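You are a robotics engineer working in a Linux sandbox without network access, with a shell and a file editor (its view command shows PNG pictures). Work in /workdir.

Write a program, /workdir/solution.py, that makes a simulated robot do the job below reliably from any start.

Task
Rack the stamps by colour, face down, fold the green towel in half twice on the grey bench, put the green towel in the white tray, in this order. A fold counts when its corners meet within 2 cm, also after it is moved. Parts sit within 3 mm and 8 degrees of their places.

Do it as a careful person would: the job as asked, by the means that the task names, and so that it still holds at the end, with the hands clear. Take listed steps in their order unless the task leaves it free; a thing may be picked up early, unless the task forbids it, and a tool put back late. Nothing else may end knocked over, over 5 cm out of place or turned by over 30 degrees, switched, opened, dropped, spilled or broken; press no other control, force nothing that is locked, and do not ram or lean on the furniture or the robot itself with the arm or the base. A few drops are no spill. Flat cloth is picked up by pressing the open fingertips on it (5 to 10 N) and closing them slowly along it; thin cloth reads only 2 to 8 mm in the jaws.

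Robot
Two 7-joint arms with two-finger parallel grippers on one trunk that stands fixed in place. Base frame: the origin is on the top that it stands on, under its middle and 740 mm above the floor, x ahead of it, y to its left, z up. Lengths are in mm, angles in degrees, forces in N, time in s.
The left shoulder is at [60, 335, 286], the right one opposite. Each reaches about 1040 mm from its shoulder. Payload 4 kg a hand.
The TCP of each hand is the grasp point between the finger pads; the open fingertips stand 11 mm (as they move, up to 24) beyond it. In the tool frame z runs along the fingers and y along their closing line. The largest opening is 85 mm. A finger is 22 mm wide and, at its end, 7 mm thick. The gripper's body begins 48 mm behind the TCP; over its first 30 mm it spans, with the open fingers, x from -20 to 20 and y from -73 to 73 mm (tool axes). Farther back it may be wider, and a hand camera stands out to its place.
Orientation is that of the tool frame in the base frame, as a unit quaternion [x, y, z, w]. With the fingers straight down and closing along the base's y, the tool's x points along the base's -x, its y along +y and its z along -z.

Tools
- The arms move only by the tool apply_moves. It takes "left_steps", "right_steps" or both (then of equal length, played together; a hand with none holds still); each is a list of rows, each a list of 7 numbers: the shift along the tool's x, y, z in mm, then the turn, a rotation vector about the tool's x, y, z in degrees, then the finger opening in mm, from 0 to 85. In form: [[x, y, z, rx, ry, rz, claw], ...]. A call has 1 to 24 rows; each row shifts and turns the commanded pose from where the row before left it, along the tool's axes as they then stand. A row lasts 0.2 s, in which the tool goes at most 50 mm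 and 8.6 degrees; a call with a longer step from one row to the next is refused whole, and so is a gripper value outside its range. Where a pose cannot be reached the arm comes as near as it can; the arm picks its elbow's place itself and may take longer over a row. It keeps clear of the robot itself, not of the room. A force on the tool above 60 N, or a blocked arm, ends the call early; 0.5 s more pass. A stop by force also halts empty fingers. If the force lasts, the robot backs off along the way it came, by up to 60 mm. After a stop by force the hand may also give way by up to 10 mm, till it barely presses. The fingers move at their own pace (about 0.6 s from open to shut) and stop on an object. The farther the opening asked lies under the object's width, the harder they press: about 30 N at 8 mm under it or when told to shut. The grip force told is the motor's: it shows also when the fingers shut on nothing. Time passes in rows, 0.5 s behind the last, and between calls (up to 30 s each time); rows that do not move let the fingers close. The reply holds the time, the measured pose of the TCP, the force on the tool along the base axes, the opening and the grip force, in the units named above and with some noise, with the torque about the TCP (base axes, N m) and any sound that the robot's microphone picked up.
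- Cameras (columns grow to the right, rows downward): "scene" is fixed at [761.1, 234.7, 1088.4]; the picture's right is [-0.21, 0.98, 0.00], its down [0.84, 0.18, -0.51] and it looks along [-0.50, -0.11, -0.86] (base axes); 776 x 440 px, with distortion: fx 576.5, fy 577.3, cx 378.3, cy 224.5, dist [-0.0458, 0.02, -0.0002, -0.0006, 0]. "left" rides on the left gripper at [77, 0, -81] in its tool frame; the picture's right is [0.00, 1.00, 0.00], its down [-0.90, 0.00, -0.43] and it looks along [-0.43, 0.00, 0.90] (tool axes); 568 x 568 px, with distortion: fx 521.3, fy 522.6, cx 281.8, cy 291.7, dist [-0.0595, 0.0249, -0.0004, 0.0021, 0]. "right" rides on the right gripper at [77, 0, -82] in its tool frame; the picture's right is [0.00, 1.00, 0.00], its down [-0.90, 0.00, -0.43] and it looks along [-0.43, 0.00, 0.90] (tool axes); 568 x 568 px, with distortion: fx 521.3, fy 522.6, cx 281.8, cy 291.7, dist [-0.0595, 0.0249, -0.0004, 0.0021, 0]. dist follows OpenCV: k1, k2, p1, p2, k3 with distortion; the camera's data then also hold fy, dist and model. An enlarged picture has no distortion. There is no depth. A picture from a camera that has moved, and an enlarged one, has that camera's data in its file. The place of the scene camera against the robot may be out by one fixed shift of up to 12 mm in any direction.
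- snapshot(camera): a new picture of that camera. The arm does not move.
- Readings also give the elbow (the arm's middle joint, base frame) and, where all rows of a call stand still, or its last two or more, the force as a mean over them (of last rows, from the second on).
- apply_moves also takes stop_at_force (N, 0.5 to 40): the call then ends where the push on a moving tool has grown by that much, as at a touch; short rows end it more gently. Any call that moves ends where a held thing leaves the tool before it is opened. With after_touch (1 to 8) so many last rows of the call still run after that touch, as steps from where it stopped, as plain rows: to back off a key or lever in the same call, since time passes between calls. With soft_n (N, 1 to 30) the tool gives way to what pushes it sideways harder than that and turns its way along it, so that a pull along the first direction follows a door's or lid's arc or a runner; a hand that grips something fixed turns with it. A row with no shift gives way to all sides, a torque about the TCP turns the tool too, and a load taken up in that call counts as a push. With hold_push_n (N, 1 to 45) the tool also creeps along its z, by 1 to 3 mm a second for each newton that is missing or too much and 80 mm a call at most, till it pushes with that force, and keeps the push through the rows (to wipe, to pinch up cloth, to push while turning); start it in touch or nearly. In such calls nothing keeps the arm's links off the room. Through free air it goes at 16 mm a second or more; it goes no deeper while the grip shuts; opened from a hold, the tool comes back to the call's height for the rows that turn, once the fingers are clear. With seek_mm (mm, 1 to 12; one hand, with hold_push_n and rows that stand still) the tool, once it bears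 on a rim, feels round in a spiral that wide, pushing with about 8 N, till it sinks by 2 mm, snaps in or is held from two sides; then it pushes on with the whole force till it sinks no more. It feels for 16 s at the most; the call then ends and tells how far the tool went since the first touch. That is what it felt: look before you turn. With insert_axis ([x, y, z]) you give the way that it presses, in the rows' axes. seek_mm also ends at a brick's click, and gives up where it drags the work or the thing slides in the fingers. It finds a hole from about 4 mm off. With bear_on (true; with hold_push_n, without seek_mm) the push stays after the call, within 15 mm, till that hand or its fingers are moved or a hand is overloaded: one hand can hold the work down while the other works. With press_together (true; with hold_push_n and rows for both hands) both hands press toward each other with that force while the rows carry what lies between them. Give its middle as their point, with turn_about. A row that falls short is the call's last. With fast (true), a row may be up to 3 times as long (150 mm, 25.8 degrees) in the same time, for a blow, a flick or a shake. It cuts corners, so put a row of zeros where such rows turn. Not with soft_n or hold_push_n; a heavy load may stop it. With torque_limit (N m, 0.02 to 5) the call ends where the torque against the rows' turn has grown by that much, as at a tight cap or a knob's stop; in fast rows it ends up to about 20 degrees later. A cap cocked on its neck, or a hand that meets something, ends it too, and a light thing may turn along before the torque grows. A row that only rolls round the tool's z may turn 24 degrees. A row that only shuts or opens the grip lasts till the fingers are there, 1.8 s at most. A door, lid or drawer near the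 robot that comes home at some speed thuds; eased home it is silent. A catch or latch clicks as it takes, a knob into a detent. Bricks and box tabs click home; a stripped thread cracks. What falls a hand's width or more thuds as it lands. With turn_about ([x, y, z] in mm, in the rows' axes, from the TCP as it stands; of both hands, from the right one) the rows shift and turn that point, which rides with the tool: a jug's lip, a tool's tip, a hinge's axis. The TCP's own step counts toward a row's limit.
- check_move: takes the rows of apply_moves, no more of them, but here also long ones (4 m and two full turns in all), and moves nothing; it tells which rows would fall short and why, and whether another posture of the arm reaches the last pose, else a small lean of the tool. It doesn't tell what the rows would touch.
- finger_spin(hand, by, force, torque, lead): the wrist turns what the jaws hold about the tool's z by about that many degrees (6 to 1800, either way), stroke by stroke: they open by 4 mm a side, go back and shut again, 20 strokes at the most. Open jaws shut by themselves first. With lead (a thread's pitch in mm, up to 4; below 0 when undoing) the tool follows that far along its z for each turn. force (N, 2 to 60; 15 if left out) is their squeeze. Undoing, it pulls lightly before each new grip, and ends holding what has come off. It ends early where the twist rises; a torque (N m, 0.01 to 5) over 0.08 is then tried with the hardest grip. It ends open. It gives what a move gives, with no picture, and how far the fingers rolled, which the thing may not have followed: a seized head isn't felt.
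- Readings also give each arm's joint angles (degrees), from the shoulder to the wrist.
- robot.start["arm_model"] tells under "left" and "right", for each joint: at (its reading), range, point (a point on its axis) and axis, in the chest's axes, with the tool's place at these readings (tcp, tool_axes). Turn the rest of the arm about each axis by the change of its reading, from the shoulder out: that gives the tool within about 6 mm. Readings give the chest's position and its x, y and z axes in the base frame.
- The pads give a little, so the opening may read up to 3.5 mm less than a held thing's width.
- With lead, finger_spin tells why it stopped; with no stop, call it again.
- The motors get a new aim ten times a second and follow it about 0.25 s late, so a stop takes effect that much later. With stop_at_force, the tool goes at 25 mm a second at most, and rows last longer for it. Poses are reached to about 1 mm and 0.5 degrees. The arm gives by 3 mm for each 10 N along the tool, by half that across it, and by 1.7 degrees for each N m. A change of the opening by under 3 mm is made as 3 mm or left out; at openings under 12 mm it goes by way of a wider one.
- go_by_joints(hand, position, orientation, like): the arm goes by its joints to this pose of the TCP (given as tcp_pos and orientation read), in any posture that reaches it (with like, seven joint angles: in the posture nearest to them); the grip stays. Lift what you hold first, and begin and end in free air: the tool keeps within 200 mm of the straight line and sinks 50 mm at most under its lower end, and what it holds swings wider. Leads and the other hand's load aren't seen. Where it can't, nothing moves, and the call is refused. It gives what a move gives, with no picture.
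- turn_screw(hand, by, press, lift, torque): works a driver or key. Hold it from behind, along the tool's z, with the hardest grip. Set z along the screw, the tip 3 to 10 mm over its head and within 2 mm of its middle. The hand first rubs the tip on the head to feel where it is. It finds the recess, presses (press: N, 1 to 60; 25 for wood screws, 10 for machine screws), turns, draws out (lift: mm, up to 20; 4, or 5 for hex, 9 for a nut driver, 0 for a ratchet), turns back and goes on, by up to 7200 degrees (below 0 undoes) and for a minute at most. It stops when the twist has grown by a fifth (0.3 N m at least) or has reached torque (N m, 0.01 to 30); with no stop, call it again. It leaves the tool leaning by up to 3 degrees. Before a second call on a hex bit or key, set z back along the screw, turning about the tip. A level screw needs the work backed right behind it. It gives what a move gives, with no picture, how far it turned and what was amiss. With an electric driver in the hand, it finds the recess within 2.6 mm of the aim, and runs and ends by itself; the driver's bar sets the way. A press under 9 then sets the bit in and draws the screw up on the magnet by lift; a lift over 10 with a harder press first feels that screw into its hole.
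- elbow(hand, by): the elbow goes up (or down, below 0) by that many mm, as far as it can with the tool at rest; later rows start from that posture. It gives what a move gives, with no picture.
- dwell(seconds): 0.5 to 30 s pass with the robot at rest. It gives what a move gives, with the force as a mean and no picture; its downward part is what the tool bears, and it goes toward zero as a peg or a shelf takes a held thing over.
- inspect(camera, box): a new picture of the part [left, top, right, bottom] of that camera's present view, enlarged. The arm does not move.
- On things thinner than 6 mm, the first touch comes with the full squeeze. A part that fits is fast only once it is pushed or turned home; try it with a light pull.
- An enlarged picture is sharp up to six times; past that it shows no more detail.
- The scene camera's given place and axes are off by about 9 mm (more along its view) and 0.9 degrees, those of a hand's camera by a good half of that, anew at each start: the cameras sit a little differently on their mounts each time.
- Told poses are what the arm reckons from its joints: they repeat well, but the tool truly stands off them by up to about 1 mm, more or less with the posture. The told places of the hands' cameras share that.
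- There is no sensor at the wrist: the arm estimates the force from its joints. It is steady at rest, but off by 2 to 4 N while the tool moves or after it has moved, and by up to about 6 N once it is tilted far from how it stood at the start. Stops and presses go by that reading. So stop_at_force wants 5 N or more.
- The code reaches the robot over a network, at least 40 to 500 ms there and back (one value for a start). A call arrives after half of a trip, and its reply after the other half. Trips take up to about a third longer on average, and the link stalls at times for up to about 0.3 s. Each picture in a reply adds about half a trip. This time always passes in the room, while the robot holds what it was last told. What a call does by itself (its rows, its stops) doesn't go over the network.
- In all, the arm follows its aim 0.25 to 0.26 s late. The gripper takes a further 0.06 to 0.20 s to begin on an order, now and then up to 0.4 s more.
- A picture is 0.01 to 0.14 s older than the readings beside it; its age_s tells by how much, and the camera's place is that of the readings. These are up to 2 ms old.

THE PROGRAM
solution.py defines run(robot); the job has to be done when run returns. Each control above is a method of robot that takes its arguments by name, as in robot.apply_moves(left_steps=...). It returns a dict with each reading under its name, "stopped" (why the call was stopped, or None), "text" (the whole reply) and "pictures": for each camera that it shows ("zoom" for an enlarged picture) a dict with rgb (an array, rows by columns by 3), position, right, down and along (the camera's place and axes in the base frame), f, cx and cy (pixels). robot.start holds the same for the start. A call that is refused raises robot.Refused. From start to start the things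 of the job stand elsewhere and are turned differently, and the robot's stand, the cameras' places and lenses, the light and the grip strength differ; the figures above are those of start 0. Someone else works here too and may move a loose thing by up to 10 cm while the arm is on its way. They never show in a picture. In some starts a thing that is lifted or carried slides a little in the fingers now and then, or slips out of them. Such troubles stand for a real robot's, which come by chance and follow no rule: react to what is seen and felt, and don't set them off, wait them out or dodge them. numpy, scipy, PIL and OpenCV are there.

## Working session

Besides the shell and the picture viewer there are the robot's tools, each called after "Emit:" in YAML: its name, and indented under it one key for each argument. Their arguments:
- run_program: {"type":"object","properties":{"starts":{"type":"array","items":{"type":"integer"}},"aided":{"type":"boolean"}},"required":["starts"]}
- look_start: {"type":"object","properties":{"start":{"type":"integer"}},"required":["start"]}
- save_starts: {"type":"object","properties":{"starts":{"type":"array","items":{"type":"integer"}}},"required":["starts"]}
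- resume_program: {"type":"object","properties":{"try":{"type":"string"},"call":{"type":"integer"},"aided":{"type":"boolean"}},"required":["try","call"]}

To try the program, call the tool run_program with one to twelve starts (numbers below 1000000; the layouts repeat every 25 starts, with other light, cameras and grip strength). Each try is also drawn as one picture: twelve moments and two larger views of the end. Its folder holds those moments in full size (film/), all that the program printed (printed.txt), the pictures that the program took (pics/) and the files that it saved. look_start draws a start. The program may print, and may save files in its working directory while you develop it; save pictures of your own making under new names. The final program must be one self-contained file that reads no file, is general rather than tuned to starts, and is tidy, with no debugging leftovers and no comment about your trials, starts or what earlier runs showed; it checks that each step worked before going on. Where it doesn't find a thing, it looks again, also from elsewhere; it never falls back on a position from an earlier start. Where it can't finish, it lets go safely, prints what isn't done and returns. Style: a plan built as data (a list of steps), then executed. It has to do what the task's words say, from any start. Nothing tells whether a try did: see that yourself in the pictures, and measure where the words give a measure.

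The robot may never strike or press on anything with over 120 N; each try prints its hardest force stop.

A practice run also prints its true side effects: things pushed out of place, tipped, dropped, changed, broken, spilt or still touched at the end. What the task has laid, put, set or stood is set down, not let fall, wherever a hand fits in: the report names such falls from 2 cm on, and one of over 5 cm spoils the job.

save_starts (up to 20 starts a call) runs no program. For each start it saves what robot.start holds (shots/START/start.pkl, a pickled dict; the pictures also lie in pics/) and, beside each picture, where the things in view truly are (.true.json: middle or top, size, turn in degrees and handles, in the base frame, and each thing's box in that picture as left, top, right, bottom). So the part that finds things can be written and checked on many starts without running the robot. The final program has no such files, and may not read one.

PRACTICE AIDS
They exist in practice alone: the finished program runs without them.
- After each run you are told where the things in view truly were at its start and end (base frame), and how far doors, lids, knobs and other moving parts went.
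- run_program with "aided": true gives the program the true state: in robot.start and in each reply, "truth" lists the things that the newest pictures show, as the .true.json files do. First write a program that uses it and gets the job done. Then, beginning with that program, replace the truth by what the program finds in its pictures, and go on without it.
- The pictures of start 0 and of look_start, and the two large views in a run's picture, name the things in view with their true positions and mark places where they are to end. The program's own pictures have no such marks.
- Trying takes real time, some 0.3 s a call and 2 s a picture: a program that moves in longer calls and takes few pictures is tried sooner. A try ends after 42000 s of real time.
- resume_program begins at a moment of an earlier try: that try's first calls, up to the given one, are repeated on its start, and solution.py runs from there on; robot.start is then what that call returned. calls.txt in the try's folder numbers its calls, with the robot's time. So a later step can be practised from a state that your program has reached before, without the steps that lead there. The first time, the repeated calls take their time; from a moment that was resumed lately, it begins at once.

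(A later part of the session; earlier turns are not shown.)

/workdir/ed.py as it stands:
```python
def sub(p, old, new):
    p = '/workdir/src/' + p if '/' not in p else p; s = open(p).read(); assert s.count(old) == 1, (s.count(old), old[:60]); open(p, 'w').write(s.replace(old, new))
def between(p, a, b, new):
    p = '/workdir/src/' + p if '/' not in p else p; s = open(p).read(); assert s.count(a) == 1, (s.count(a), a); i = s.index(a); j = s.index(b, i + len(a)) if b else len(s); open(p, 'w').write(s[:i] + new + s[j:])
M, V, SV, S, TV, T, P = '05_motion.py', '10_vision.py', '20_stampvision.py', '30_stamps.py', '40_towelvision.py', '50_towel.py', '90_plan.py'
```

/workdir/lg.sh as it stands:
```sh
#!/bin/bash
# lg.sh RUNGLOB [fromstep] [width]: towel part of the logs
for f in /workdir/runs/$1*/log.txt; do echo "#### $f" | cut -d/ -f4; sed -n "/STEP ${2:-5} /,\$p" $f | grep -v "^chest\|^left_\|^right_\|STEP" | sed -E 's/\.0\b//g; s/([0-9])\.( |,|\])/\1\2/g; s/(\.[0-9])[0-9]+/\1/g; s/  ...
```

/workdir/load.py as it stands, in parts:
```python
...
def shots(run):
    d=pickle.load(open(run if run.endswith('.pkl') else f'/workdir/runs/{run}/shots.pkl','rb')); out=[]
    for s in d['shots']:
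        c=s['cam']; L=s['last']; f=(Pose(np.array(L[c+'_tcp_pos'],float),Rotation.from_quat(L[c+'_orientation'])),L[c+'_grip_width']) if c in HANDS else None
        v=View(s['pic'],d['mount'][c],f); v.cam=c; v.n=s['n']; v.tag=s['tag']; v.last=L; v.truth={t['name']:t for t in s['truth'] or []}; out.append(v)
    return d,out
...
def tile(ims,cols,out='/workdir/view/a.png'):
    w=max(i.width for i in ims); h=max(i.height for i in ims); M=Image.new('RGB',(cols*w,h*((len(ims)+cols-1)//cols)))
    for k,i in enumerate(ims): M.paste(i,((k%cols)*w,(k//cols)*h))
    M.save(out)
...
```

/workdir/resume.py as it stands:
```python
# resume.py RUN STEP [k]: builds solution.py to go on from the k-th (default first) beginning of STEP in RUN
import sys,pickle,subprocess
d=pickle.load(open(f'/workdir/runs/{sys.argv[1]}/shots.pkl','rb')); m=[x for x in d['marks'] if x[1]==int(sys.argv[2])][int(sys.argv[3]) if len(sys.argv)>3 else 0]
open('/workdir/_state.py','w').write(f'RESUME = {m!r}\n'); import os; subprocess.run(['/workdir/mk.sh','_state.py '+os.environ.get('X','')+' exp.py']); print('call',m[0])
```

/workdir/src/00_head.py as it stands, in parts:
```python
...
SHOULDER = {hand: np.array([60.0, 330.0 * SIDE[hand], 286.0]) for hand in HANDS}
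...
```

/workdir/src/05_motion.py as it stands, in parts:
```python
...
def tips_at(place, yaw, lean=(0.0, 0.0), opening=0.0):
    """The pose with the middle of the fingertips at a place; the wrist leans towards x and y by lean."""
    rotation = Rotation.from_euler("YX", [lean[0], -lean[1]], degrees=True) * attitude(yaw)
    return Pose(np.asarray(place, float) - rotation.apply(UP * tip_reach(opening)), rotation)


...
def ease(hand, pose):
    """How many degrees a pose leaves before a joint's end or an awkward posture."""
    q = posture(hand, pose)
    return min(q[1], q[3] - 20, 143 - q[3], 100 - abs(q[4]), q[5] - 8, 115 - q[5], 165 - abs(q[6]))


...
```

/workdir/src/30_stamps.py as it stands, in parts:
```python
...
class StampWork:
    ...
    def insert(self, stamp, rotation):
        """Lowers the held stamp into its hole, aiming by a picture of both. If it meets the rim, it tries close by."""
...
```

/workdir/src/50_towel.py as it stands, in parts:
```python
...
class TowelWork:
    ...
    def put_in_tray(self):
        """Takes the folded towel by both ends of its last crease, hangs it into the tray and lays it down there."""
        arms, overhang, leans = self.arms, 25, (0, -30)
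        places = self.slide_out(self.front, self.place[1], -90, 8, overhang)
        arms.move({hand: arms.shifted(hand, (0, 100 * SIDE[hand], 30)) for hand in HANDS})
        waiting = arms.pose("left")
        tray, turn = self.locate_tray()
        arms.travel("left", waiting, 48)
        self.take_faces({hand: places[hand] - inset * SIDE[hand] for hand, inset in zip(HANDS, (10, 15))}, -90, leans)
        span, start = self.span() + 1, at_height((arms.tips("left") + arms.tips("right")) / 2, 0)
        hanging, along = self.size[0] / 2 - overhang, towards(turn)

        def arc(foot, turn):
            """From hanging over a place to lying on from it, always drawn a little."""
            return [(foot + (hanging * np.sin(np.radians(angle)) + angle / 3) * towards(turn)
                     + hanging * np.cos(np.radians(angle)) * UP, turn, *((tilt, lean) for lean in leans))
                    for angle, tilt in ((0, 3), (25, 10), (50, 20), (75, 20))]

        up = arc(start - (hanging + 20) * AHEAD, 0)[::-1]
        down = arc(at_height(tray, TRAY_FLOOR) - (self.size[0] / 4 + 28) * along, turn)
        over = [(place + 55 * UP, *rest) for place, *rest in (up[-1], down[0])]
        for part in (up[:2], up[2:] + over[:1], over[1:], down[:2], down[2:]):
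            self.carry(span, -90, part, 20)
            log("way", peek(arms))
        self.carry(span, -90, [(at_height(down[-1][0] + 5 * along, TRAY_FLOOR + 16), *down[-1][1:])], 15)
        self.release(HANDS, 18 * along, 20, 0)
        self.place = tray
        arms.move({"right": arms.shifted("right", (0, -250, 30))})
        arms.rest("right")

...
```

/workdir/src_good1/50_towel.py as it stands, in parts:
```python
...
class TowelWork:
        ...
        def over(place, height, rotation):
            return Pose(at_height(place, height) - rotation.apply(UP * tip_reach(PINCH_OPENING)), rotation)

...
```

```bash
cd /workdir; cat > zooms.py <<'E'
# zooms.py RUN cols size: all enlarged pictures and the last one
exec(open('/workdir/load.py').read())
d,vs=shots(glob.glob(f'/workdir/runs/{sys.argv[1]}*')[0].split('/')[-1]); n=int(sys.argv[3]); tile([Image.fromarray(v.rgb.astype('uint8')).resize((n,n)) for v,s in zip(vs,d['shots']) if s['kind']=='zoom' or v is vs[-1]],int(sys.argv[2]))
E
./lg.sh 047 12 | grep -v "press"; python3 zooms.py 047 3 450
```

```text
047_start159
483 [ease] left 4 5 [264 117 32] [40 30 0 140 -54 8 -78]
490 slid {'left': ([475 , 132.0, 0 ]), 'right': ([471 , -61.3, 0 ])} T[[328,134,1],[333,129,11],[328,132,8],[329,130,3]]
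496 tray (([243, 518, 0]), 0) (([252, 511, 0]), 0)
497 elbow left [-20.2, 11.6, 10.6]
503 face [([0.2, 0.1, 4.3]), ([-1.8, 0.1, 5.7])]
503 hold [7.1, 7.6]
505 hold [6.4, 6.9]
507 way T[[343,135,1],[344,130,9],[341,133,4],[343,131,3]]
509 hold [6, 6.4]
510 way T[[323,136,60],[297,133,67],[304,135,59],[315,132,58]]
510 [ease] left 14 25 [215 391 205] [-20 -10 0 136 1 56 -71]
510 [ease] right 24 25 [151 430 203] [80 48 0 59 -11 44 -165]
515 [157.1 554.9 204 ] [0.9, -0.9, 65.5, 128.4, 4.2, 54, -28] 
515 TROUBLE put the towel in the tray the left hand did not get to [151 580 206]
515 [ease] left 6 66 [220 397 204] [-22 -8 0 135 1 56 -69]
515 [joints] left [0.9, -0.9, 65.5, 128.4, 4.2, 54, -28]
515 [ease] right 65 66 [256 158 43] [57 41 0 118 77 -19 132]
519 [ease] left 0 56 [252 332 83] [-1 16 0 146 -1 22 -87]
519 [joints] left [-55, 50, -85.8, 144.6, 62.3, 56.3, -168.2]
519 [ease] right 3 56 [259 158 86] [57 35 0 117 -86 19 178]
522 [ease] left 55 56 [252 336 206] [-2 -6 0 133 0 56 -89]
522 [joints] left [-56.1, 34.4, -75.7, 143.8, 51.3, 43.3, -151.5]
526 elbow left [-109.5, 10.7, -113.7]
526 [ease] left 0 24 [271 348 208] [-4 -3 0 130 1 56 -81]
526 [joints] left [-109.5, 10.7, -113.7, 131, 11.6, 57.3, -101.7]
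527 re-swing left [-73.8, 57.4, -90.2, 94, 57.2, 88, 25.1]
529 elbow right [51.4, 21.2, -6.7]
534 elbow right [26.7, 28, 18.7]
539 elbow right [110.1, 24.6, 38.1]
545 tip [149 244 0] 19 0 0
545 tip [378 218 0] 27 0 0
545 tip [264 132 0] 135 0 40
545 tip [270 345 0] 48 0 40
548 pinch right [148 244 0] 5.6 100.0 185.4 -10 T[[273,345,5],[239,338,1],[246,330,2],[272,338,1]]
550 level [0.1 -0.1 -0.1] [1.5 -2 1.5] [0.3, 0.0, -0.0]
551 shut [0.2 0.1 0.1] [0.9 -0.7 11.2] [-2.3 2.1 3.9] 6
554 hold [1.5]
563 kite [377 100 0] 380.6 83.9 31.5 T[[302,-214,1],[313,-258,1],[234,90,2],[374,101,16]]
564 elbow left [77.7, 18.3, 14.3]
568 pinch left [376 106 0] -103.8 94.3 81.7 0 T[[302,-214,1],[313,-258,1],[234,90,2],[374,101,16]]
570 level [-0.1 0.1 0.1 ] [0.8 -0.3 1 ] [0.0, 0.0, 0.2]
571 shut [0.4 0.0 0.2] [2.4 -0.5 8.4] [2.4 -1.3 0.1] 1.5
574 hold [1.5, 1.5]
575 stretched 350 428.2 [1.3 -2.2 -0.8] [0.4 3.2 2.6]
575 hold [1.5, 1.5]
581 hold [1.5, 1.5]
584 top left [411 191 0] False 0.3
584 top right [347 -176 0] False 0.3
591 triangle left [431 210 0] 231.2 T[[274,-38,1],[320,-164,3],[433,210,7],[229,273,58]]
591 lean [165, 211, 264, 134, 143, 174, -2, -27, -66]
595 pinch right [440 213 0] -152.9 83.3 30.7 0 T[[273,-37,1],[320,-163,3],[438,211,9],[229,287,58]]
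597 level [-0.1 -0.0 -0.0] [-1.4 0.8 1.5] [-0.2, -0.1, 0.1]
598 shut [-0.0 -0.2 -0.0] [-0.4 2.3 11 ] [-0.8 2.6 1.0] 2.4
601 [stop] stopped in row 5 (right hand): the force on the tool changed by as much as was asked; the commanded pose now l
601 stretched 218 220.4 [4.4 0 0.2] [-1.7 0.5 1.7]
601 hold [1.5, 2.4]
603 hold [1.5, 2.4]
604 spread T[[437,160,83],[391,-49,36],[394,-76,400],[412,156,428]]
606 hold [1.5, 2.4]
607 spread T[[370,247,1],[425,-41,1],[269,-77,27],[279,157,60]]
614 hem [0.4, ([424, -39, 0]), ([366, 246, 0]), np.int64(6), [97.6, 97.5]] T[[370,247,1],[425,-41,1],[269,-77,6],[280,181,30]]
623 slid {'left': ([457 , 174.5, 0 ]), 'right': ([463 , -113.3, 0 ])} T[[461,178,-13],[465,-115,-4],[305,-121,6],[364,132,30]]
630 slid {'left': ([462 , 174.2, 0 ]), 'right': ([465 , -111.0, 0 ])} T[[466,177,-13],[466,-114,-6],[306,-121,6],[361,134,28]]
633 face [([-0.3, 2.1, 3.7]), ([1.3, 0.3, 7.1])]
633 hold [2.4, 2]
635 hold [2, 2]
637 hold [2, 2]
641 ends {'left': ([448.4, 122.1, 0 ]), 'right': ([156.9, 131.4, 0 ])} 291.6 T[[443,20,151],[157,21,146],[160,132,1],[451,124,1]]
642 hold [2, 2]
646 elbow left [13.7, 29.1, -21.8]
650 fold T[[451,133,3],[158,140,9],[162,138,1],[451,128,1]]
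650 fold is 0.7 [1.6 3.9] 104
661 slid {'left': ([467 , 134.3, 0 ]), 'right': ([464 , -58.3, 0 ])} T[[467,134,-1],[171,143,8],[173,141,1],[466,128,-5]]
664 face [([0.7, 0.6, 5.7]), ([1.8, 0.4, 2.9])]
664 hold [2.8, 2.4]
665 hold [2.4, 2.4]
669 ends {'left': ([177.7, 142.3, 0 ]), 'right': ([171.7, -54.3, 0 ])} 196.6 T[[264,128,118],[179,145,7],[178,142,1],[265,124,117]]
670 hold [2.8, 2.4]
675 elbow left [50.6, 15.6, 34.2]
680 fold T[[166,138,8],[170,144,6],[171,141,1],[170,132,11]]
680 fold is 4.3 [3.4 0.8] 106
683 [ease] left 4 5 [264 127 32] [38 30 0 141 -59 7 -71]
690 slid {'left': ([477 , 140.8, 0 ]), 'right': ([475 , -47.6, 0 ])} T[[325,141,7],[330,147,6],[330,144,1],[330,135,11]]
696 tray (([243, 518, 0]), 0) (([252, 511, 0]), 0)
697 elbow left [3.8, 13.3, 41.5]
703 face [([-0.3, 2.5, 4.8]), ([-1.1, 1.1, 10.7])]
703 hold [6, 7.1]
705 hold [4.8, 6.4]
706 way T[[350,150,5],[356,156,3],[358,154,1],[354,144,7]]
708 hold [4.8, 6.4]
709 way T[[310,146,56],[311,152,60],[324,152,62],[294,142,66]]
709 [ease] left 14 25 [216 393 203] [-20 -9 0 136 1 56 -71]
709 [ease] right 24 25 [152 432 201] [80 49 0 59 -11 44 -165]
714 [161.2 545.5 203.6] [0.8, -2.8, 61.3, 129.5, 6.6, 53.9, -33.5] 
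714 TROUBLE put the towel in the tray the left hand did not get to [152 578 204]
714 [ease] left 5 17 [215 410 204] [-25 -8 0 135 2 56 -66]
714 [joints] left [0.8, -2.8, 61.3, 129.5, 6.6, 53.9, -33.5]
714 [ease] right 16 17 [253 168 42] [59 42 0 116 -100 18 -53]
716 [ease] left 0 2 [255 322 102] [3 12 0 144 0 27 -93]
717 [ease] left 4 5 [253 325 219] [2 -7 0 131 0 59 -91]
718 [ease] left 0 24 [272 336 218] [-1 -4 0 129 0 58 -83]
718 [joints] left [-14.2, -7, -13.8, 130.6, -1.7, 59.1, -88.4]
728 elbow right [96.7, 23.2, 17.8]
734 tip [190 153 0] 15 0 0
734 tip [299 162 0] 20 0 40
737 pinch right [186 144 0] 55.4 94.2 229.0 0 T[[244,348,2],[251,352,1],[273,353,1],[236,341,1]]
739 level [0.0 -0.1 0.0] [0.4 0.9 2.7] [-0.0, -0.0, 0.1]
740 shut [-0.2 0.5 0.1] [1.2 -1.9 12.1] [2.0 1.4 1.9] 8
743 hold [6.9]
752 kite [290 -71 0] 207.7 122.9 35.3 T[[290,-69,1],[298,-74,1],[293,-63,18],[293,-119,1]]
763 pinch right [284 -53 0] -82.5 116.2 107.9 0 T[[289,-65,3],[302,-76,1],[294,-62,16],[293,-122,1]]
765 level [-0.1 0.3 -0.0] [0.9 0.7 3 ] [-0.1, 0.0, -0.0]
766 shut [0.2 0.1 0.0] [-3.4 0.3 13 ] [1.7 0.3 3.0] 7.6
770 hold [4.3]
778 TROUBLE take the opposite corner the towel does not trail out
791 tip [298 -131 0] 63 0 40
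791 tip [231 44 0] 15 0 0
791 tip [364 86 0] 18 0 0
791 tip [348 -107 0] 88 0 40
791 tip [305 78 0] 60 0 0
794 pinch right [228 45 0] -22.9 102.2 156.3 0 T[[300,-127,25],[284,-105,1],[286,-123,15],[295,21,1]]
796 level [-0.2 0.0 -0.0] [1.9 0.1 4.3] [0.0, 0.0, 0.2]
797 shut [-0.0 -0.1 0.1] [-0.3 -0.7 12.6] [0.0 0.0 3.1] 8
800 hold [3.2]
809 kite [359 38 0] 317.2 91.5 34.5 T[[360,39,1],[267,-156,1],[318,-194,2],[344,20,35]]
810 elbow off wall [283.1, -314, 641.9]
815 elbow off wall [165, -344.8, 693.1]
822 pinch right [359 40 0] -117.1 100.5 94.4 0 T[[360,39,1],[267,-156,1],[318,-194,1],[343,20,35]]
824 level [-0.0 0.0 0.3] [0.6 -0.9 2.3] [0.2, 0.1, -0.0]
825 shut [-0 0 -0.1] [1.6 0.7 11.3] [-0.0 1.4 2.3] 6
829 hold [3.2]
838 kite [391 6 0] 296.9 99.0 27.8 T[[306,-296,33],[262,-64,1],[236,-62,1],[311,-280,52]]
843 elbow off wall [159, -339.2, 695]
851 pinch right [389 13 0] -117.7 93.8 84.0 0 T[[303,-298,1],[262,-64,1],[236,-62,1],[299,-293,23]]
853 level [-0.3 -0.1 -0.0] [0.1 0.5 2.1] [0.0, 0.0, 0.0]
854 shut [-0.3 -0.1 -0.0] [-1.8 0.7 10.7] [-1.7 1.6 3.1] 2.8
858 hold [2.4]
867 kite [308 40 0] 315.8 97.2 40.8 T[[294,35,1],[285,-162,1],[287,-185,4],[317,14,22]]
872 elbow off wall [160.9, -336, 694.1]
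879 pinch right [306 43 0] -108.5 105.9 99.1 0 T[[294,35,1],[285,-163,1],[287,-185,4],[317,14,23]]
881 level [0.1 -0.3 0.2] [1.7 -1 3.9] [0.2, 0.1, 0.1]
882 shut [0.0 -0.1 0.1] [0.8 -1 12.9] [1.2 2.4 1.9] 6.9
886 hold [3.2]
895 kite [334 166 0] 441.3 91.6 11.2 T[[309,-280,32],[291,-69,2],[334,167,6],[249,4,11]]
898 pinch left [334 168 0] -82.6 88.8 96.0 0 T[[309,-280,32],[291,-69,2],[334,167,6],[249,4,11]]
900 level [0.0 0.0 0.1] [0.2 -0.5 0.2] [0.0, -0.0, 0.2]
901 shut [0.1 0.0 0.0] [0.1 1.6 9 ] [0.7 -0.3 1.3] 2
904 elbow off wall [202.8, -298, 680]
905 hold [2, 3.2]
906 stretched 407 429.1 [1.7 -0.8 0 ] [1.8 1.4 0.9]
906 hold [2, 3.2]
912 hold [2, 3.2]
915 top left [435 135 0] False 3.3
915 top right [409 -5 0] False 0.4
922 triangle left [434 126 0] 271.3 T[[221,-154,17],[410,3,13],[210,307,19],[437,126,1]]
922 lean [235, 270, 270, 191, 170, 178, 6, -24, -68]
926 pinch right [436 126 0] -170.0 105.1 9.6 0 T[[221,-154,18],[410,3,13],[209,306,15],[437,126,1]]
928 level [0.1 0.0 0.0] [1.3 0.2 4.9] [-0.0, 0.1, 0.0]
929 shut [-0.5 -0.1 -0.1] [0.7 0.7 12.4] [0.7 3.1 1.1 ] 0
930 [stop] stopped in row 3 (right hand): the held thing left the tool; the commanded pose is now the measured one
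936 pinch right [437 144 0] -163.6 87.3 9.6 0 T[[258,-151,1],[411,5,13],[209,304,15],[439,144,1]]
938 level [0 0 0.0] [0.4 -0.6 2.7] [0.3, 0.2, 0.0]
939 shut [-0.5 -0.1 -0.1] [1.2 -1.9 11 ] [1.7 3.0 1.1] 2.4
941 stretched 244 244.2 [1 0.4 -0.2] [-0.2 0.8 1.7]
941 hold [2, 2]
942 hold [2, 2.4]
943 spread T[[419,-118,74],[427,145,53],[393,191,384],[405,-95,385]]
945 hold [2, 2]
946 spread T[[368,-131,14],[390,146,13],[270,191,13],[282,-92,16]]
956 hem [(1.5), ([369, -133, 0]), ([385, 155, 0]), np.int64(16), [105.0, 125.2]] T[[368,-131,14],[390,146,13],[297,200,4],[286,-80,2]]
956 TROUBLE take the towel's flat side the towel does not lie flat
964 tip [293 201 0] 41 0 0
964 tip [370 -134 0] 17 0 0
964 tip [179 182 0] 10 0 0
964 tip [185 -91 0] 75 16 0
964 tip [232 -122 0] 73 7 40
964 tip [387 155 0] 54 0 0
965 elbow right [95.5, 16.1, 18.3]
968 pinch right [180 184 0] -52.6 103.3 129.4 0 T[[368,-131,14],[390,146,13],[297,200,4],[286,-80,2]]
970 level [0.2 0.0 -0.1] [1 0.5 1.8] [-0.0, 0.1, 0.1]
971 shut [0.5 0.1 0.1] [0.6 0 11.7] [1.9 2.9 2.0] 2.4
974 hold [2]
983 kite [312 1 0] 278.7 139.1 87.7 T[[332,-23,15],[336,-114,1],[338,-223,4],[297,-8,7]]
987 elbow left [93.9, 20.2, 36.7]
995 pinch right [311 14 0] -109.3 129.4 95.7 0 T[[332,-22,16],[336,-114,1],[338,-223,1],[297,-8,7]]
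997 level [-0.0 0.1 0.2] [2.3 1.1 3.1] [-0.1, 0.2, 0.0]
998 shut [-0.2 -0.4 -0.2] [-3.6 -1.6 13.8] [-0.2 1.9 1.6] 6.4
1002 hold [3.6]
1011 kite [323 25 0] 303.4 100.3 19.7 T[[303,-256,27],[327,-141,4],[337,-42,3],[306,-275,36]]
1022 pinch right [319 36 0] -76.9 87.4 102.2 0 T[[284,-269,20],[327,-141,3],[337,-42,4],[311,-276,7]]
1024 level [-0.0 0.1 0.1] [-0.4 0 3.1] [0.0, -0.0, 0.0]
1025 shut [0.0 -0.3 -0.3] [-1.4 -0.4 12.3] [0.0 0.8 1.4 ] 5.2
1029 hold [2.8]
1038 kite [343 24 0] 304.7 120.1 51.2 T[[354,-6,14],[288,-143,1],[289,-241,1],[327,8,5]]
1050 pinch right [344 36 0] -108.5 105.8 73.7 0 T[[354,-6,14],[288,-143,1],[288,-241,1],[327,9,5]]
1052 level [0 0 0.2] [1.2 -0.8 3.1] [0.0, 0.1, 0.1]
1053 shut [0.1 -0.3 0 ] [-1.7 0.5 13.5] [1.3 1.5 1.8] 5.6
1054 [ease] right 4 5 [325 96 220] [58 30 0 83 0 67 -164]
1057 hold [2.8]
1066 kite [337 25 0] 302.7 119.6 40.4 T[[308,-263,24],[313,-86,1],[320,-56,1],[310,-265,27]]
1078 pinch right [341 37 0] -95.8 98.8 85.4 0 T[[307,-267,29],[313,-86,1],[320,-56,1],[324,-263,6]]
1080 level [-0.0 -0.0 -0.3] [1.1 -0.1 4.3] [-0.0, 0.0, 0.1]
1081 shut [-0.0 -0.2 0.0] [-2 -0.7 12.5] [-1.0 0.7 2.3] 6
1085 hold [2.4]
1094 kite [314 46 0] 321.3 83.7 108.6 T[[326,23,16],[322,-128,1],[329,-249,1],[311,-3,19]]
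1106 pinch right [312 53 0] -95.2 83.5 82.7 0 T[[328,24,13],[322,-128,1],[328,-249,1],[312,-2,18]]
1108 level [0.0 -0.2 0.3] [1.5 -1.7 4.6] [0.3, 0.3, 0.1]
1109 shut [0.1 0.1 -0.0] [-1.1 0.5 12.8] [0.3 1.0 0.0] 2.4
1110 TROUBLE take the opposite corner the towel does not hang open
1123 tip [298 -314 0] 46 14 0
1123 tip [313 54 0] 94 0 40
1123 tip [389 -33 0] 34 0 0
1127 pinch right [392 -32 0] -139.2 120.9 12.2 0 T[[326,34,14],[322,-128,1],[328,-248,1],[315,-1,20]]
1129 level [-0.2 0.2 0.0] [0.4 -0.9 3.5] [0.1, -0.0, -0.0]
1130 shut [0.3 -0.0 -0.3 ] [0.9 -0.4 12.5] [0.4 0.8 2.2] 6.4
1133 hold [3.2]
1142 kite [365 24 0] 308.0 106.4 48.7 T[[250,-50,8],[366,-1,1],[318,-47,13],[326,-218,28]]
1145 elbow off wall [260.9, -308.1, 654.9]
1154 pinch right [363 28 0] -78.5 115.2 99.6 0 T[[250,-50,7],[366,-1,1],[318,-47,12],[313,-212,20]]
1156 level [0.0 -0.1 0.0] [2.4 -0.9 3.5] [0.1, 0.3, 0.1]
1157 shut [0.1 0.1 0.1] [-0.1 -0.1 13.5] [1.6 0.9 2.9] 6.9
1161 hold [2.8]
1170 kite [329 92 0] 369.4 97.7 50.9 T[[309,-124,5],[312,-282,7],[353,-5,30],[327,94,11]]
1180 pinch right [325 98 0] -52.3 87.0 122.4 0 T[[309,-123,7],[313,-274,15],[352,1,32],[327,94,11]]
1182 level [-0.1 0.0 0.0] [-0.9 0.9 1.6] [0.0, -0.1, 0.1]
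1183 shut [-0.0 -0.2 0.0] [-0.6 -1.4 10.6] [-0.4 0.9 1.0] 2.4
1186 hold [2.4]
1195 kite [431 91 0] 389.5 110.0 40.1 T[[284,39,1],[341,103,10],[348,-158,1],[308,-281,43]]
1199 pinch left [432 91 0] -152.2 106.3 26.5 0 T[[284,39,1],[341,103,10],[348,-158,1],[308,-281,43]]
1201 level [-0.2 -0.0 -0.1] [0.6 -0.8 0.8] [0.1, -0.0, 0.2]
1202 shut [0.2 0.0 0.4] [-1.1 1.2 10.3] [1.4 -1.8 1.7 ] 5.2
1206 hold [3.2, 2.4]
1207 [stop] stopped in row 9 (right hand): the force on the tool changed by as much as was asked; the commanded pose now l
1207 stretched 360 420.7 [1.4 -3.3 0.2] [1.9 5.9 2.1]
1207 hold [3.2, 2.4]
1213 hold [3.2, 2.4]
1216 top left [406 -14 0] True 0
1216 top right [406 -14 0] False 0.4
1222 triangle right [433 -59 0] 222.6 T[[149,132,2],[211,149,1],[432,-61,1],[233,-147,34]]
1222 lean [164, 131, 116, 144, 87, 48, 103, 64, 22]
1226 pinch left [431 -61 0] 161.5 100.7 343.5 0 T[[149,132,2],[211,149,1],[432,-61,1],[233,-146,34]]
1228 level [0.0 0.4 0.0] [0.8 0.4 5 ] [-0.1, 0.4, 0.2]
1229 shut [0.7 0.9 0.2] [0.7 1.4 10.3] [0.5 -1.3 3.6] 0
1234 elbow left [36.5, 36.2, -19.4]
1237 pinch left [431 -62 0] 161.6 99.1 343.5 0 T[[149,132,2],[211,149,1],[432,-61,1],[233,-146,33]]
1239 level [0.4 0.5 0.1] [0.7 1.1 5.1] [-0.2, 0.5, 0.1]
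1240 shut [1.1 0.6 -0.0] [1.4 2.7 12.2] [0.9 -1.5 5.5] 0
1245 elbow left [39.3, 35.1, -15.3]
1248 pinch left [431 -62 0] 163.0 98.9 343.5 0 T[[149,132,2],[211,149,1],[432,-62,1],[233,-146,33]]
1250 level [1.0 0.7 0.0] [0.1 1.6 8.2] [-0.4, 0.5, 0.1]
1251 shut [0.9 0.6 0.1] [1.8 1.6 12.8] [0.0 -2.2 8 ] 0
1251 [joints] left [11.9, 78.2, -82.1, 90.5, 77.3, 81.4, 95.9]
1253 [joints] left [13.1, 75.7, -83.3, 90.3, 76.3, 84.2, 94.6]
1254 [joints] left [13.1, 74.5, -83.9, 89.9, 75.1, 85, 95]
1256 elbow left [39.2, 35, -16.6]
1259 pinch left [431 -63 0] 161.3 98.1 343.5 0 T[[149,132,2],[211,149,1],[432,-62,1],[233,-146,33]]
1261 level [0.9 0.7 0.6] [-1.7 0.6 9.5] [-0.3, 0.3, 0.1]
1262 shut [0.7 0.5 -0.0] [1 3.4 12.5] [-0.2 -1.8 10 ] 0
1266 TROUBLE take the towel by a short side the fingers raise no fold in the towel
1267 elbow left [46.4, 33.5, -5.1]
1281 tip [237 -109 0] 80 0 80
1281 tip [436 -53 0] 11 0 0
1281 tip [132 128 0] 47 0 0
1281 tip [281 136 0] 84 0 0
1281 tip [219 161 0] 61 0 0
1281 tip [287 -121 0] 90 0 40
1285 pinch right [438 -54 0] 165.7 99.8 344.0 0 T[[149,132,2],[211,149,1],[438,-54,1],[253,-114,14]]
1287 level [0.3 -0.1 0.2] [0.2 -0.6 2.7] [0.2, 0.0, 0.1]
1288 shut [-0.2 -0.2 -0.1] [3.3 -2.1 11 ] [1.0 0.4 1.3] 2.4
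1291 hold [2]
1298 elbow left [-10, 25.5, 31]
1301 kite [333 178 0] 454.2 108.0 21.1 T[[333,180,1],[298,-11,1],[305,-300,29],[347,-32,2]]
1302 elbow left [96.6, 21.1, 40.5]
1305 pinch left [334 178 0] -78.9 111.5 100.9 0 T[[333,180,1],[298,-11,1],[305,-300,29],[347,-32,2]]
1307 level [-0.4 0.0 0.1 ] [-0.2 -0.2 0.4] [0, 0.0, 0.3]
1308 shut [0.1 0.1 -0.1] [-0.8 -0.4 10 ] [-0.3 -0.9 1.5] 5.6
1311 elbow off wall [203, -309, 680.9]
1312 hold [2.4, 2]
1313 stretched 420 430.6 [2 1.1 -1 ] [2.5 0.8 1.1]
1313 hold [2.4, 2]
1319 hold [2.4, 2]
1322 top left [416 161 0] False 4.6
1322 top right [409 -7 0] False 0.3
1329 triangle left [415 154 0] 239.2 T[[213,312,25],[418,154,1],[226,-172,15],[422,17,24]]
1329 lean [201, 255, 270, 160, 173, 180, 10, -21, -48]
1333 pinch right [417 153 0] -164.8 127.0 14.9 0 T[[209,311,15],[418,154,1],[226,-172,15],[422,17,24]]
1335 level [0.1 0.1 -0.0] [0.6 -0.2 1.3] [0.2, 0.0, 0.1]
1336 shut [-0.4 -0.5 -0.1] [1.9 0.5 10.6] [0.6 2.2 1.3 ] 0
1343 pinch right [420 164 0] -167.0 109.6 14.9 0 T[[209,312,14],[421,164,1],[246,-171,4],[423,18,24]]
1345 level [0.0 -0.1 -0.0] [-0.8 -0.4 -0.1] [0.1, -0.1, 0.0]
1346 shut [-0.2 -0.2 -0.0] [2.7 2.9 10.1] [0.5 1.5 1.7] 11.2
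1349 [stop] stopped in row 5 (right hand): the force on the tool changed by as much as was asked; the commanded pose now l
1349 stretched 218 225.4 [2.1 0.6 -0.2] [-3.1 1.4 2.2]
1349 hold [2.4, 2.8]
1351 hold [2.4, 2.8]
1352 spread T[[389,195,396],[390,-75,409],[448,-42,67],[453,125,71]]
1354 hold [2.4, 2.8]
1355 spread T[[265,197,23],[267,-75,33],[396,-99,5],[380,187,23]]
1362 hem [(0.8), ([396, -98, 0]), ([380, 193, 0]), np.int64(11), [88.8, 112.4]] T[[295,201,1],[282,-78,14],[396,-99,5],[380,187,23]]
1372 slid {'left': ([474 , 176.3, 0 ]), 'right': ([463 , -113.7, 0 ])} T[[379,189,1],[350,-89,14],[465,-114,1],[472,170,16]]
1379 slid {'left': ([471 , 177.3, 0 ]), 'right': ([463 , -112.3, 0 ])} T[[381,190,1],[351,-90,14],[466,-114,0],[468,170,19]]
1382 face [([1.1, 1.3, 1.4]), ([-0.1, 0.5, 7 ])]
1382 hold [2, 2]
1387 hold [2, 2]
1389 hold [2, 1.5]
1393 ends {'left': ([463.6, 123.0, 0 ]), 'right': ([169.4, 130.0, 0 ])} 294.2 T[[462,120,13],[176,125,13],[156,20,146],[426,19,134]]
1394 hold [2, 2]
1401 fold T[[464,124,8],[169,155,4],[167,156,6],[448,126,3]]
1401 fold is 6.0 [-20.3 2.0] 102
1401 TROUBLE fold the towel in half the towel's corners do not meet
1407 tip [446 -49 0] 17 0 40
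1407 tip [146 -38 0] 10 0 0
1407 tip [165 156 0] 7 0 0
1407 tip [461 124 0] 23 0 0
1410 pinch right [165 158 0] -47.7 96.2 131.1 0 T[[464,124,8],[169,155,4],[167,156,6],[448,126,3]]
1412 level [-0.0 -0.2 0.2 ] [0.2 0 2.7] [0.0, -0.0, 0.1]
1413 shut [0.3 -0.0 -0.5] [2.8 0.3 13.2] [0.4 1.8 1.9] 2.4
1416 hold [2.4]
1425 kite [352 93 0] 373.4 103.3 10.7 T[[365,73,4],[248,50,11],[306,-302,32],[238,-34,1]]
1429 elbow left [93.3, 20.3, 36]
1437 pinch right [351 96 0] -116.2 106.0 89.8 0 T[[365,73,4],[248,50,11],[296,-302,1],[238,-34,1]]
1439 level [-0.3 0.1 -0.1] [0.7 0.6 1.4] [-0.0, 0.0, 0.0]
1440 shut [-0 -0.4 0.2] [-2.3 1.5 11.2] [-0.9 1.8 3.4] 6.4
1444 hold [2.8]
1453 kite [343 97 0] 374.4 99.6 26.2 T[[288,-218,1],[307,-216,1],[344,99,9],[321,63,1]]
1465 pinch right [343 102 0] -118.9 90.1 85.0 0 T[[288,-217,1],[307,-217,1],[344,99,8],[321,63,1]]
1467 level [-0.0 -0.2 0.0] [-0.1 -1.1 4 ] [0.3, 0.0, 0.0]
1468 shut [0.0 -0.0 -0.1] [-0.7 -0.5 13.6] [-0.6 2.3 2.5] 2.4
1472 hold [2.4]
1481 kite [285 79 0] 355.8 100.2 42.7 T[[309,-19,1],[234,-4,6],[312,-284,55],[301,-264,1]]
1491 pinch right [289 92 0] -106.7 111.0 24.1 0 T[[309,-19,1],[233,-3,6],[284,-291,40],[299,-267,1]]
1493 level [-0.3 0.0 0.0] [1.2 0.2 0.9] [0.0, -0.0, 0.1]
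1494 shut [0.1 -0.0 -0.0] [0.8 -1.2 10.4] [0.3 2.3 3.0] 10.8
1497 hold [3.2]
1506 kite [293 71 0] 347.0 95.1 44.1 T[[272,-188,1],[366,-223,11],[260,71,1],[269,55,32]]
1516 pinch right [298 80 0] -124.2 91.1 30.1 0 T[[272,-187,2],[368,-215,9],[260,71,1],[270,55,32]]
1518 level [0 0 0.1] [0.6 1.1 3.9] [0.0, -0.1, 0.1]
1519 shut [0.0 -0.3 -0.2] [1.4 -2 12.7] [1.8 -0.4 2.2] 7.1
1522 hold [2.8]
1531 kite [269 85 0] 362.1 116.6 40.1 T[[234,70,1],[349,39,27],[310,-249,51],[307,-254,44]]
1542 pinch right [267 97 0] -70.4 104.2 107.2 0 T[[234,70,1],[349,39,27],[329,-309,14],[274,-278,43]]
1544 level [0.1 0.0 0.1] [1.4 0.1 2.8] [0.0, 0.1, 0.1]
1545 shut [0.3 -0.4 -0.4] [0.4 3.3 12.4] [2.1 2.7 2.8] 6.9
1546 TROUBLE take the opposite corner the towel does not hang open
1559 tip [325 -300 0] 76 5 0
1559 tip [321 93 0] 58 0 40
1559 tip [279 101 0] 44 0 40
1559 tip [247 81 0] 38 0 40
1559 tip [293 -295 0] 66 5 0
1559 tip [358 61 0] 87 0 0
1565 pinch right [281 -292 0] 64.9 114.5 248.7 -10 T[[248,84,1],[353,58,1],[324,-296,13],[285,-256,49]]
1567 level [0.1 -0.1 -0.1] [0.3 -1.9 3.4] [0.3, 0.1, 0.0]
1568 shut [-0.4 0.1 0.4] [-0.2 1.5 11.5] [0.6 -2.4 3.1] 7.6
1572 hold [4.3]
1581 kite [261 91 0] 372.0 103.8 44.2 T[[252,84,7],[350,49,20],[310,-299,14],[296,-260,66]]
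1592 pinch right [258 100 0] -61.5 100.0 113.9 0 T[[252,84,6],[350,49,20],[329,-302,8],[289,-287,47]]
1594 level [-0.1 0.0 0.1 ] [0.3 0 1 ] [0.1, 0.0, 0.1]
1595 shut [0.0 -0.3 -0.1] [-0.5 -1.9 10.7] [-0.1 1.7 1.6] 6.4
1599 hold [5.6]
1608 kite [303 89 0] 364.5 100.4 40.9 T[[307,-286,25],[296,-223,6],[303,91,1],[415,23,1]]
1613 elbow off wall [159.9, -335.1, 694.1]
1620 pinch right [302 92 0] -68.1 104.1 110.3 0 T[[298,-303,1],[295,-223,7],[303,91,1],[415,23,1]]
1622 level [0.0 0.0 -0.1] [-1 -1 3.2] [0.1, -0.1, 0.1]
1623 shut [-0.0 -0.5 0.1] [-1.5 -2.1 13.1] [-0.4 1.4 0.9] 2.4
1627 hold [2.4]
1636 kite [360 126 0] 406.3 106.8 70.3 T[[337,123,4],[342,21,1],[309,-293,46],[262,-93,10]]
1640 pinch left [360 129 0] -107.3 104.6 73.5 0 T[[337,123,4],[342,21,1],[309,-293,46],[262,-93,10]]
1642 level [0.0 0.1 -0.0] [-1.1 0.6 1.2] [-0.0, -0.1, 0.1]
1643 shut [0.5 0.0 0.1] [-0.7 0.6 12.3] [2.4 -2.1 1.6] 3.2
1646 hold [3.2, 2.4]
1647 stretched 370 429.9 [0.7 -0.5 0.5] [2.2 0.9 3.1]
1647 hold [3.2, 2.4]
1653 hold [3.2, 2.4]
1656 top left [375 187 0] False 5.5
1656 top right [364 1 0] False 0.4
1663 triangle left [375 176 0] 193.8 T[[215,283,28],[376,179,1],[244,-160,1],[368,13,18]]
1663 lean [166, 224, 270, 116, 140, 178, -32, -23, -60]
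1665 elbow right [12, 20.7, -31.8]
1668 pinch right [381 172 0] -174.8 133.6 6.5 0 T[[215,285,27],[376,179,1],[244,-160,1],[368,13,18]]
1670 level [-0.1 -0.0 -0.0] [0.1 0.3 1.4] [-0.0, 0.0, 0.0]
1671 shut [-0.1 0.1 -0.0] [-0.9 -3.1 10.6] [0.8 0.9 1.3 ] 0
1672 [stop] stopped in row 2 (right hand): the held thing left the tool; the commanded pose is now the measured one
1678 pinch right [381 199 0] -164.6 123.1 6.5 0 T[[215,285,27],[381,201,1],[273,-154,1],[373,23,18]]
1680 level [0.4 -0.0 -0.0] [-0.2 -0.2 2.5] [0.0, -0.1, 0.0]
1681 shut [-0.3 -0.2 0.2 ] [-0.5 -1.8 12.7] [2.0 0.5 1.6] 5.6
1684 [stop] stopped in row 10 (right hand): the force on the tool changed by as much as was asked; the commanded pose now 
1684 stretched 165 188.7 [3.5 -0.4 0.4] [-2.6 -0.2 1.5]
1684 hold [3.2, 2.4]
1684 [ease] right 23 24 [406 -38 413] [34 30 0 49 -9 113 33]
1685 hold [3.2, 2.4]
1686 spread T[[399,150,396],[395,-59,413],[383,-73,60],[412,142,120]]
1688 hold [3.2, 2.4]
1689 spread T[[277,153,28],[266,-61,43],[362,-78,1],[288,182,17]]
1696 hem [(1.2), ([361, -76, 0]), ([282, 190, 0]), np.int64(13), [80.9, 119.9]] T[[252,169,25],[282,-70,12],[361,-78,1],[288,184,16]]
1696 TROUBLE take the towel's flat side the towel does not lie flat
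1699 CUT
```

View /workdir/view/a.png

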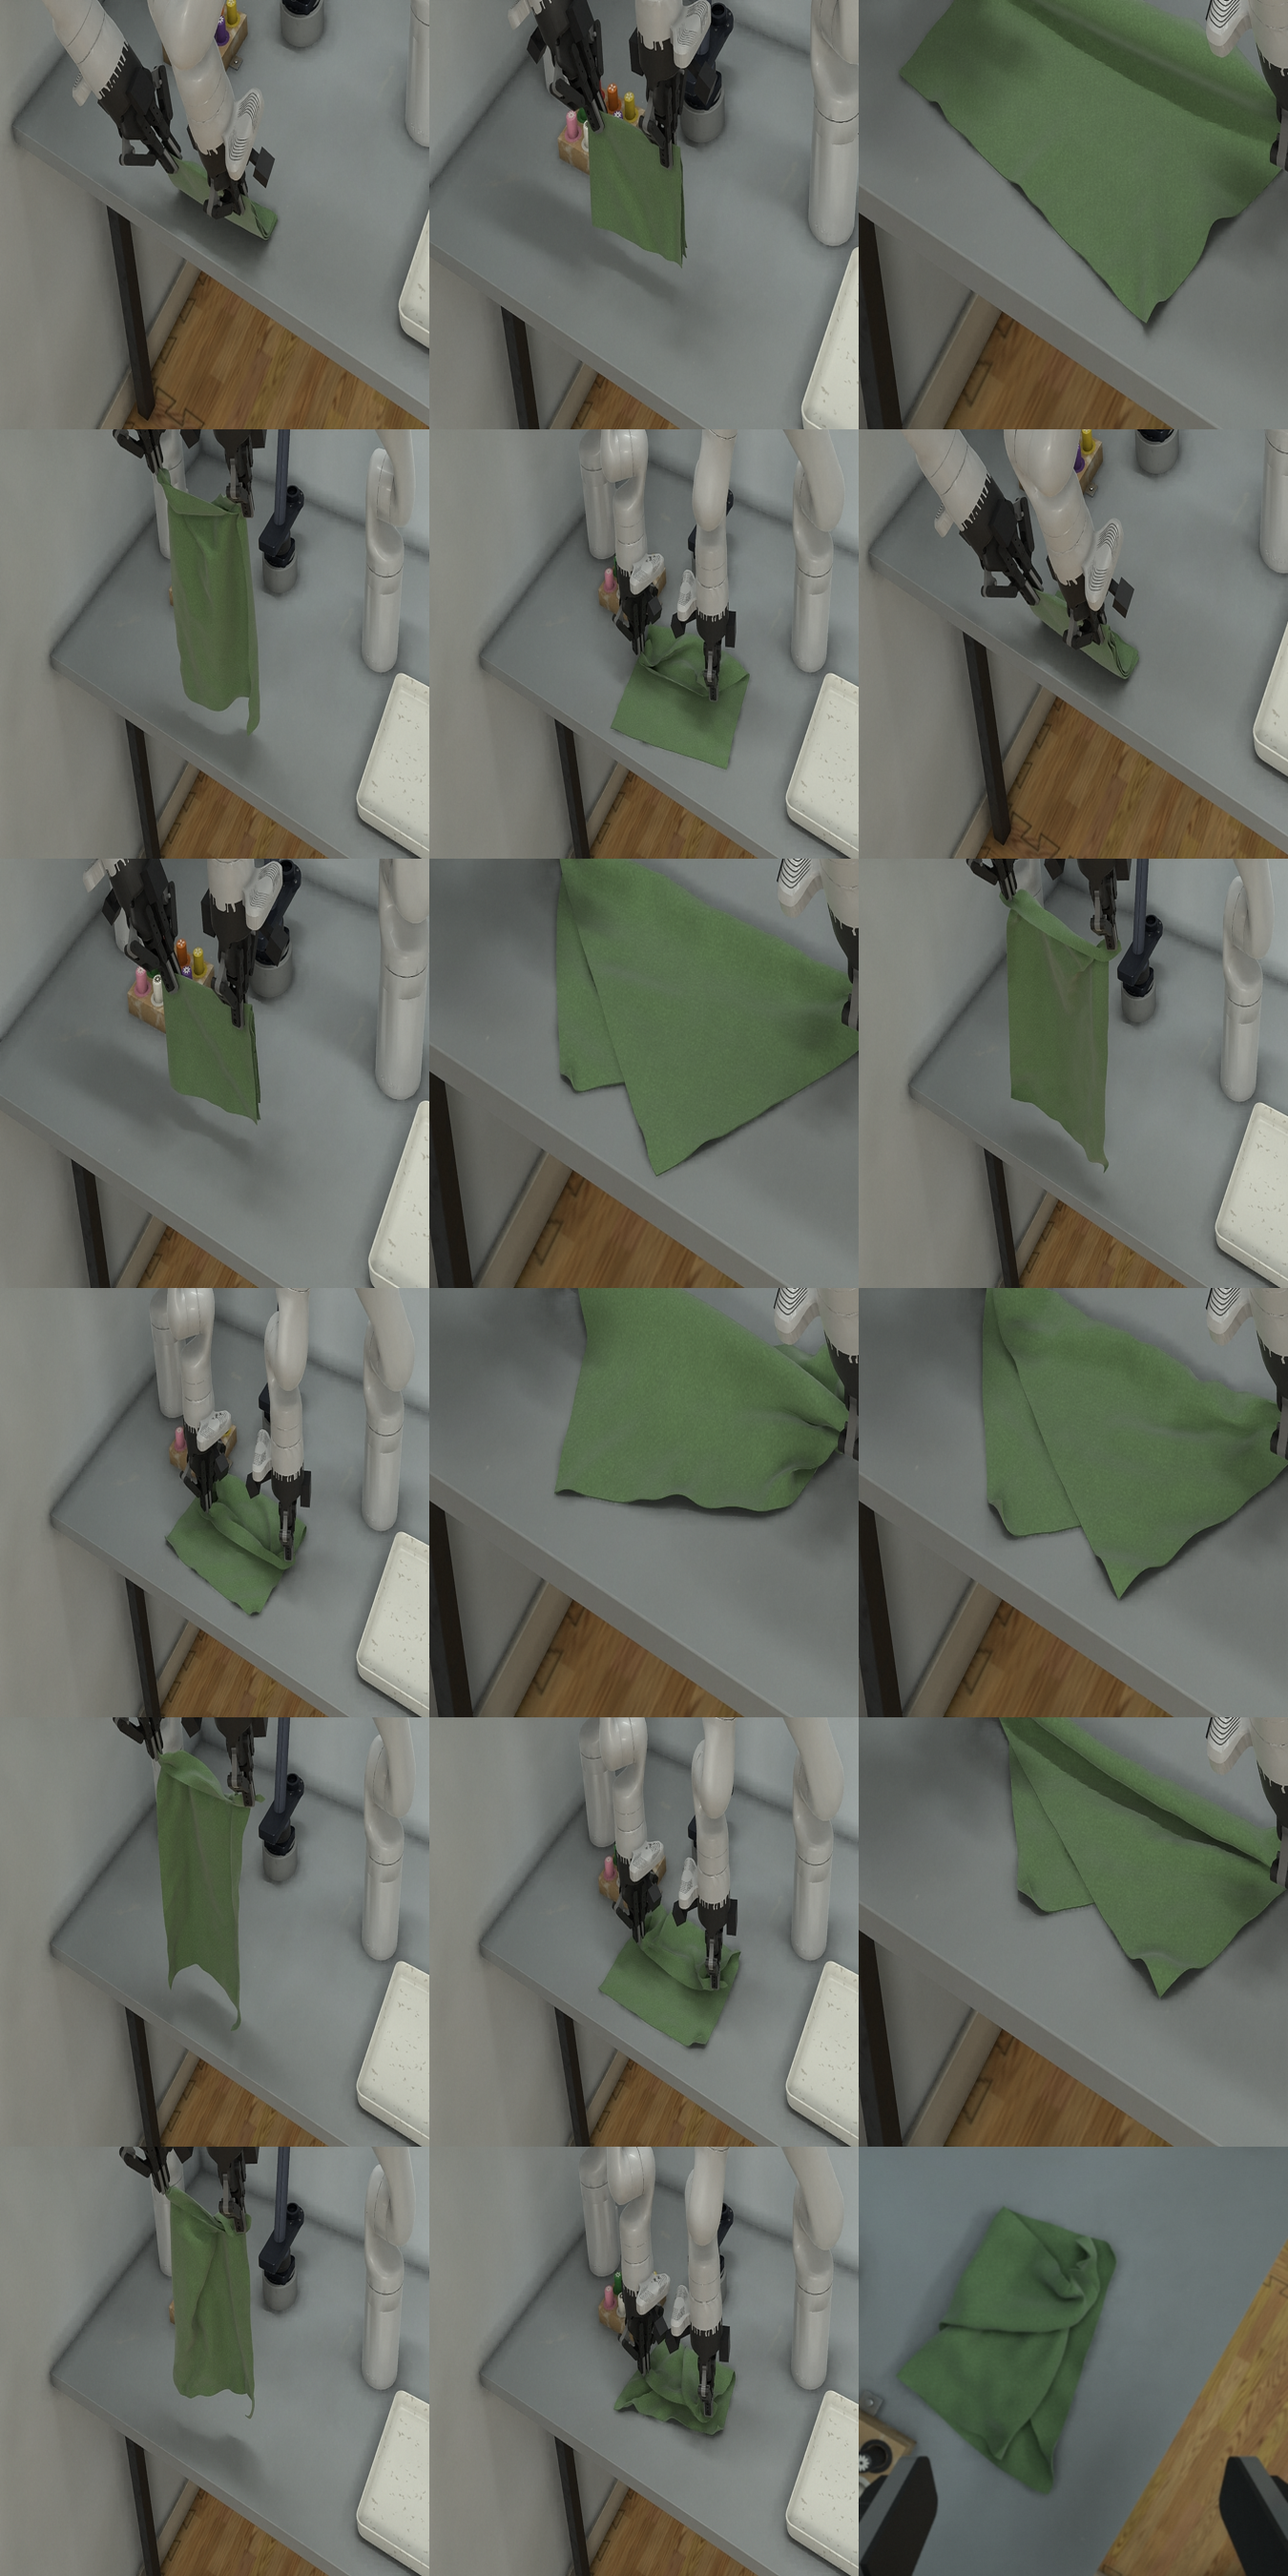

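```bash
cd /workdir
cat once.py; cat > /tmp/e.py <<'E'
exec(open('/workdir/ed.py').read())
sub(T,'((0, 3), (25, 10), (50, 20), (75, 20))','((0, 16), (25, 18), (50, 20), (75, 20))')
sub(T,'- (self.size[0] / 4 + 28) * along','- (self.size[0] / 2 - 80) * along')
sub(T,'''        for part in (up[:2], up[2:] + over[:1], over[1:], down[:2], down[2:]):''','''        over.insert(1, (np.array([290, SHOULDER["left"][1], over[1][0][2]]), *over[1][1:]))
        for part in (up + over, down[:2], down[2:]):''')
E
python3 /tmp/e.py; X="once.py" python3 resume.py 045_start159 12; python3 - <<'E'
exec(open('/workdir/load.py').read())
for p,t in (((310,35,177),16),((300,200,181),16),((290,330,181),16),((235,420,181),16),((183,510,181),16),((183,510,126),16),((243,510,114),18),((293,510,82),20),((331,510,20),20)):
    print(p,round(ease('left',tips_at(np.add(p,(0,70,0)),-90,(t,0)))),round(ease('right',tips_at(np.add(p,(0,-70,0)),90,(t,-30)))),end='; ')
E
```

```text
ONCE = 1
call 479
(310, 35, 177) 21 19; (300, 200, 181) 12 27; (290, 330, 181) 12 37; (235, 420, 181) 9 27; (183, 510, 181) 12 13; (183, 510, 126) 18 17; (243, 510, 114) 24 21; (293, 510, 82) 33 20; (331, 510, 20) 39 12; 
```

Emit:
resume_program:
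  try: "045_start159"
  call: 479
  aided: true

```text
start 159: the program ran to its end; ended at 855 s after 73 calls; force stops 0; side effects: none; picture: runs/048_start159/film.png
truly, at the start (base frame, mm): red clay stamp middle [332.0, 25.0, 25.0], turned 160.0 degrees; orange clay stamp middle [249.0, -235.0, 25.0], turned -136.0 degrees; yellow clay stamp middle [356.0, -112.0, 25.0], turned -110.0 degrees; green clay stamp middle [219.0, -13.0, 25.0], turned 124.0 degrees; blue clay stamp middle [248.0, -94.0, 25.0], turned 84.0 degrees; purple clay stamp middle [294.0, -176.0, 25.0], turned -26.0 degrees; pink clay stamp middle [411.0, -188.0, 25.0], turned 112.0 degrees; white clay stamp middle [240.0, -182.0, 25.0], turned 115.0 degrees; black clay stamp middle [361.0, 83.0, 25.0], turned 168.0 degrees; green towel middle [166.0, 168.0, 19.0], its own corners [[277.0, 230.0, 1.0], [161.0, 210.0, 2.0], [15.0, 207.0, 1.0], [135.0, 27.0, 1.0]], 35% lying open; grey bench top [100.0, 150.0, 0.0], turned 90.0 degrees; towel tray top [250.0, 510.0, 4.0], turned 90.0 degrees; white tray middle [250.0, 510.0, 15.0], turned 90.0 degrees
truly, at the end (base frame, mm): red clay stamp middle [96.0, -214.0, 33.0], turned 101.0 degrees; orange clay stamp middle [96.0, -170.0, 33.0], turned -136.0 degrees; yellow clay stamp middle [96.0, -126.0, 33.0], turned -110.0 degrees; green clay stamp middle [141.0, -214.0, 33.0], turned -131.0 degrees; blue clay stamp middle [140.0, -169.0, 33.0], turned 99.0 degrees; purple clay stamp middle [140.0, -126.0, 33.0], turned -42.0 degrees; pink clay stamp middle [184.0, -214.0, 33.0], turned 111.0 degrees; white clay stamp middle [184.0, -170.0, 33.0], turned 115.0 degrees; black clay stamp middle [184.0, -126.0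, 33.0], turned -102.0 degrees; green towel middle [292.0, 511.0, 7.0], its own corners [[225.0, 607.0, 5.0], [224.0, 599.0, 14.0], [219.0, 604.0, 10.0], [220.0, 602.0, 6.0]], 27% lying open; grey bench top [100.0, 150.0, 0.0], turned 90.0 degrees; towel tray top [250.0, 510.0, 4.0], turned 90.0 degrees; white tray middle [250.0, 510.0, 15.0], turned 90.0 degrees
```

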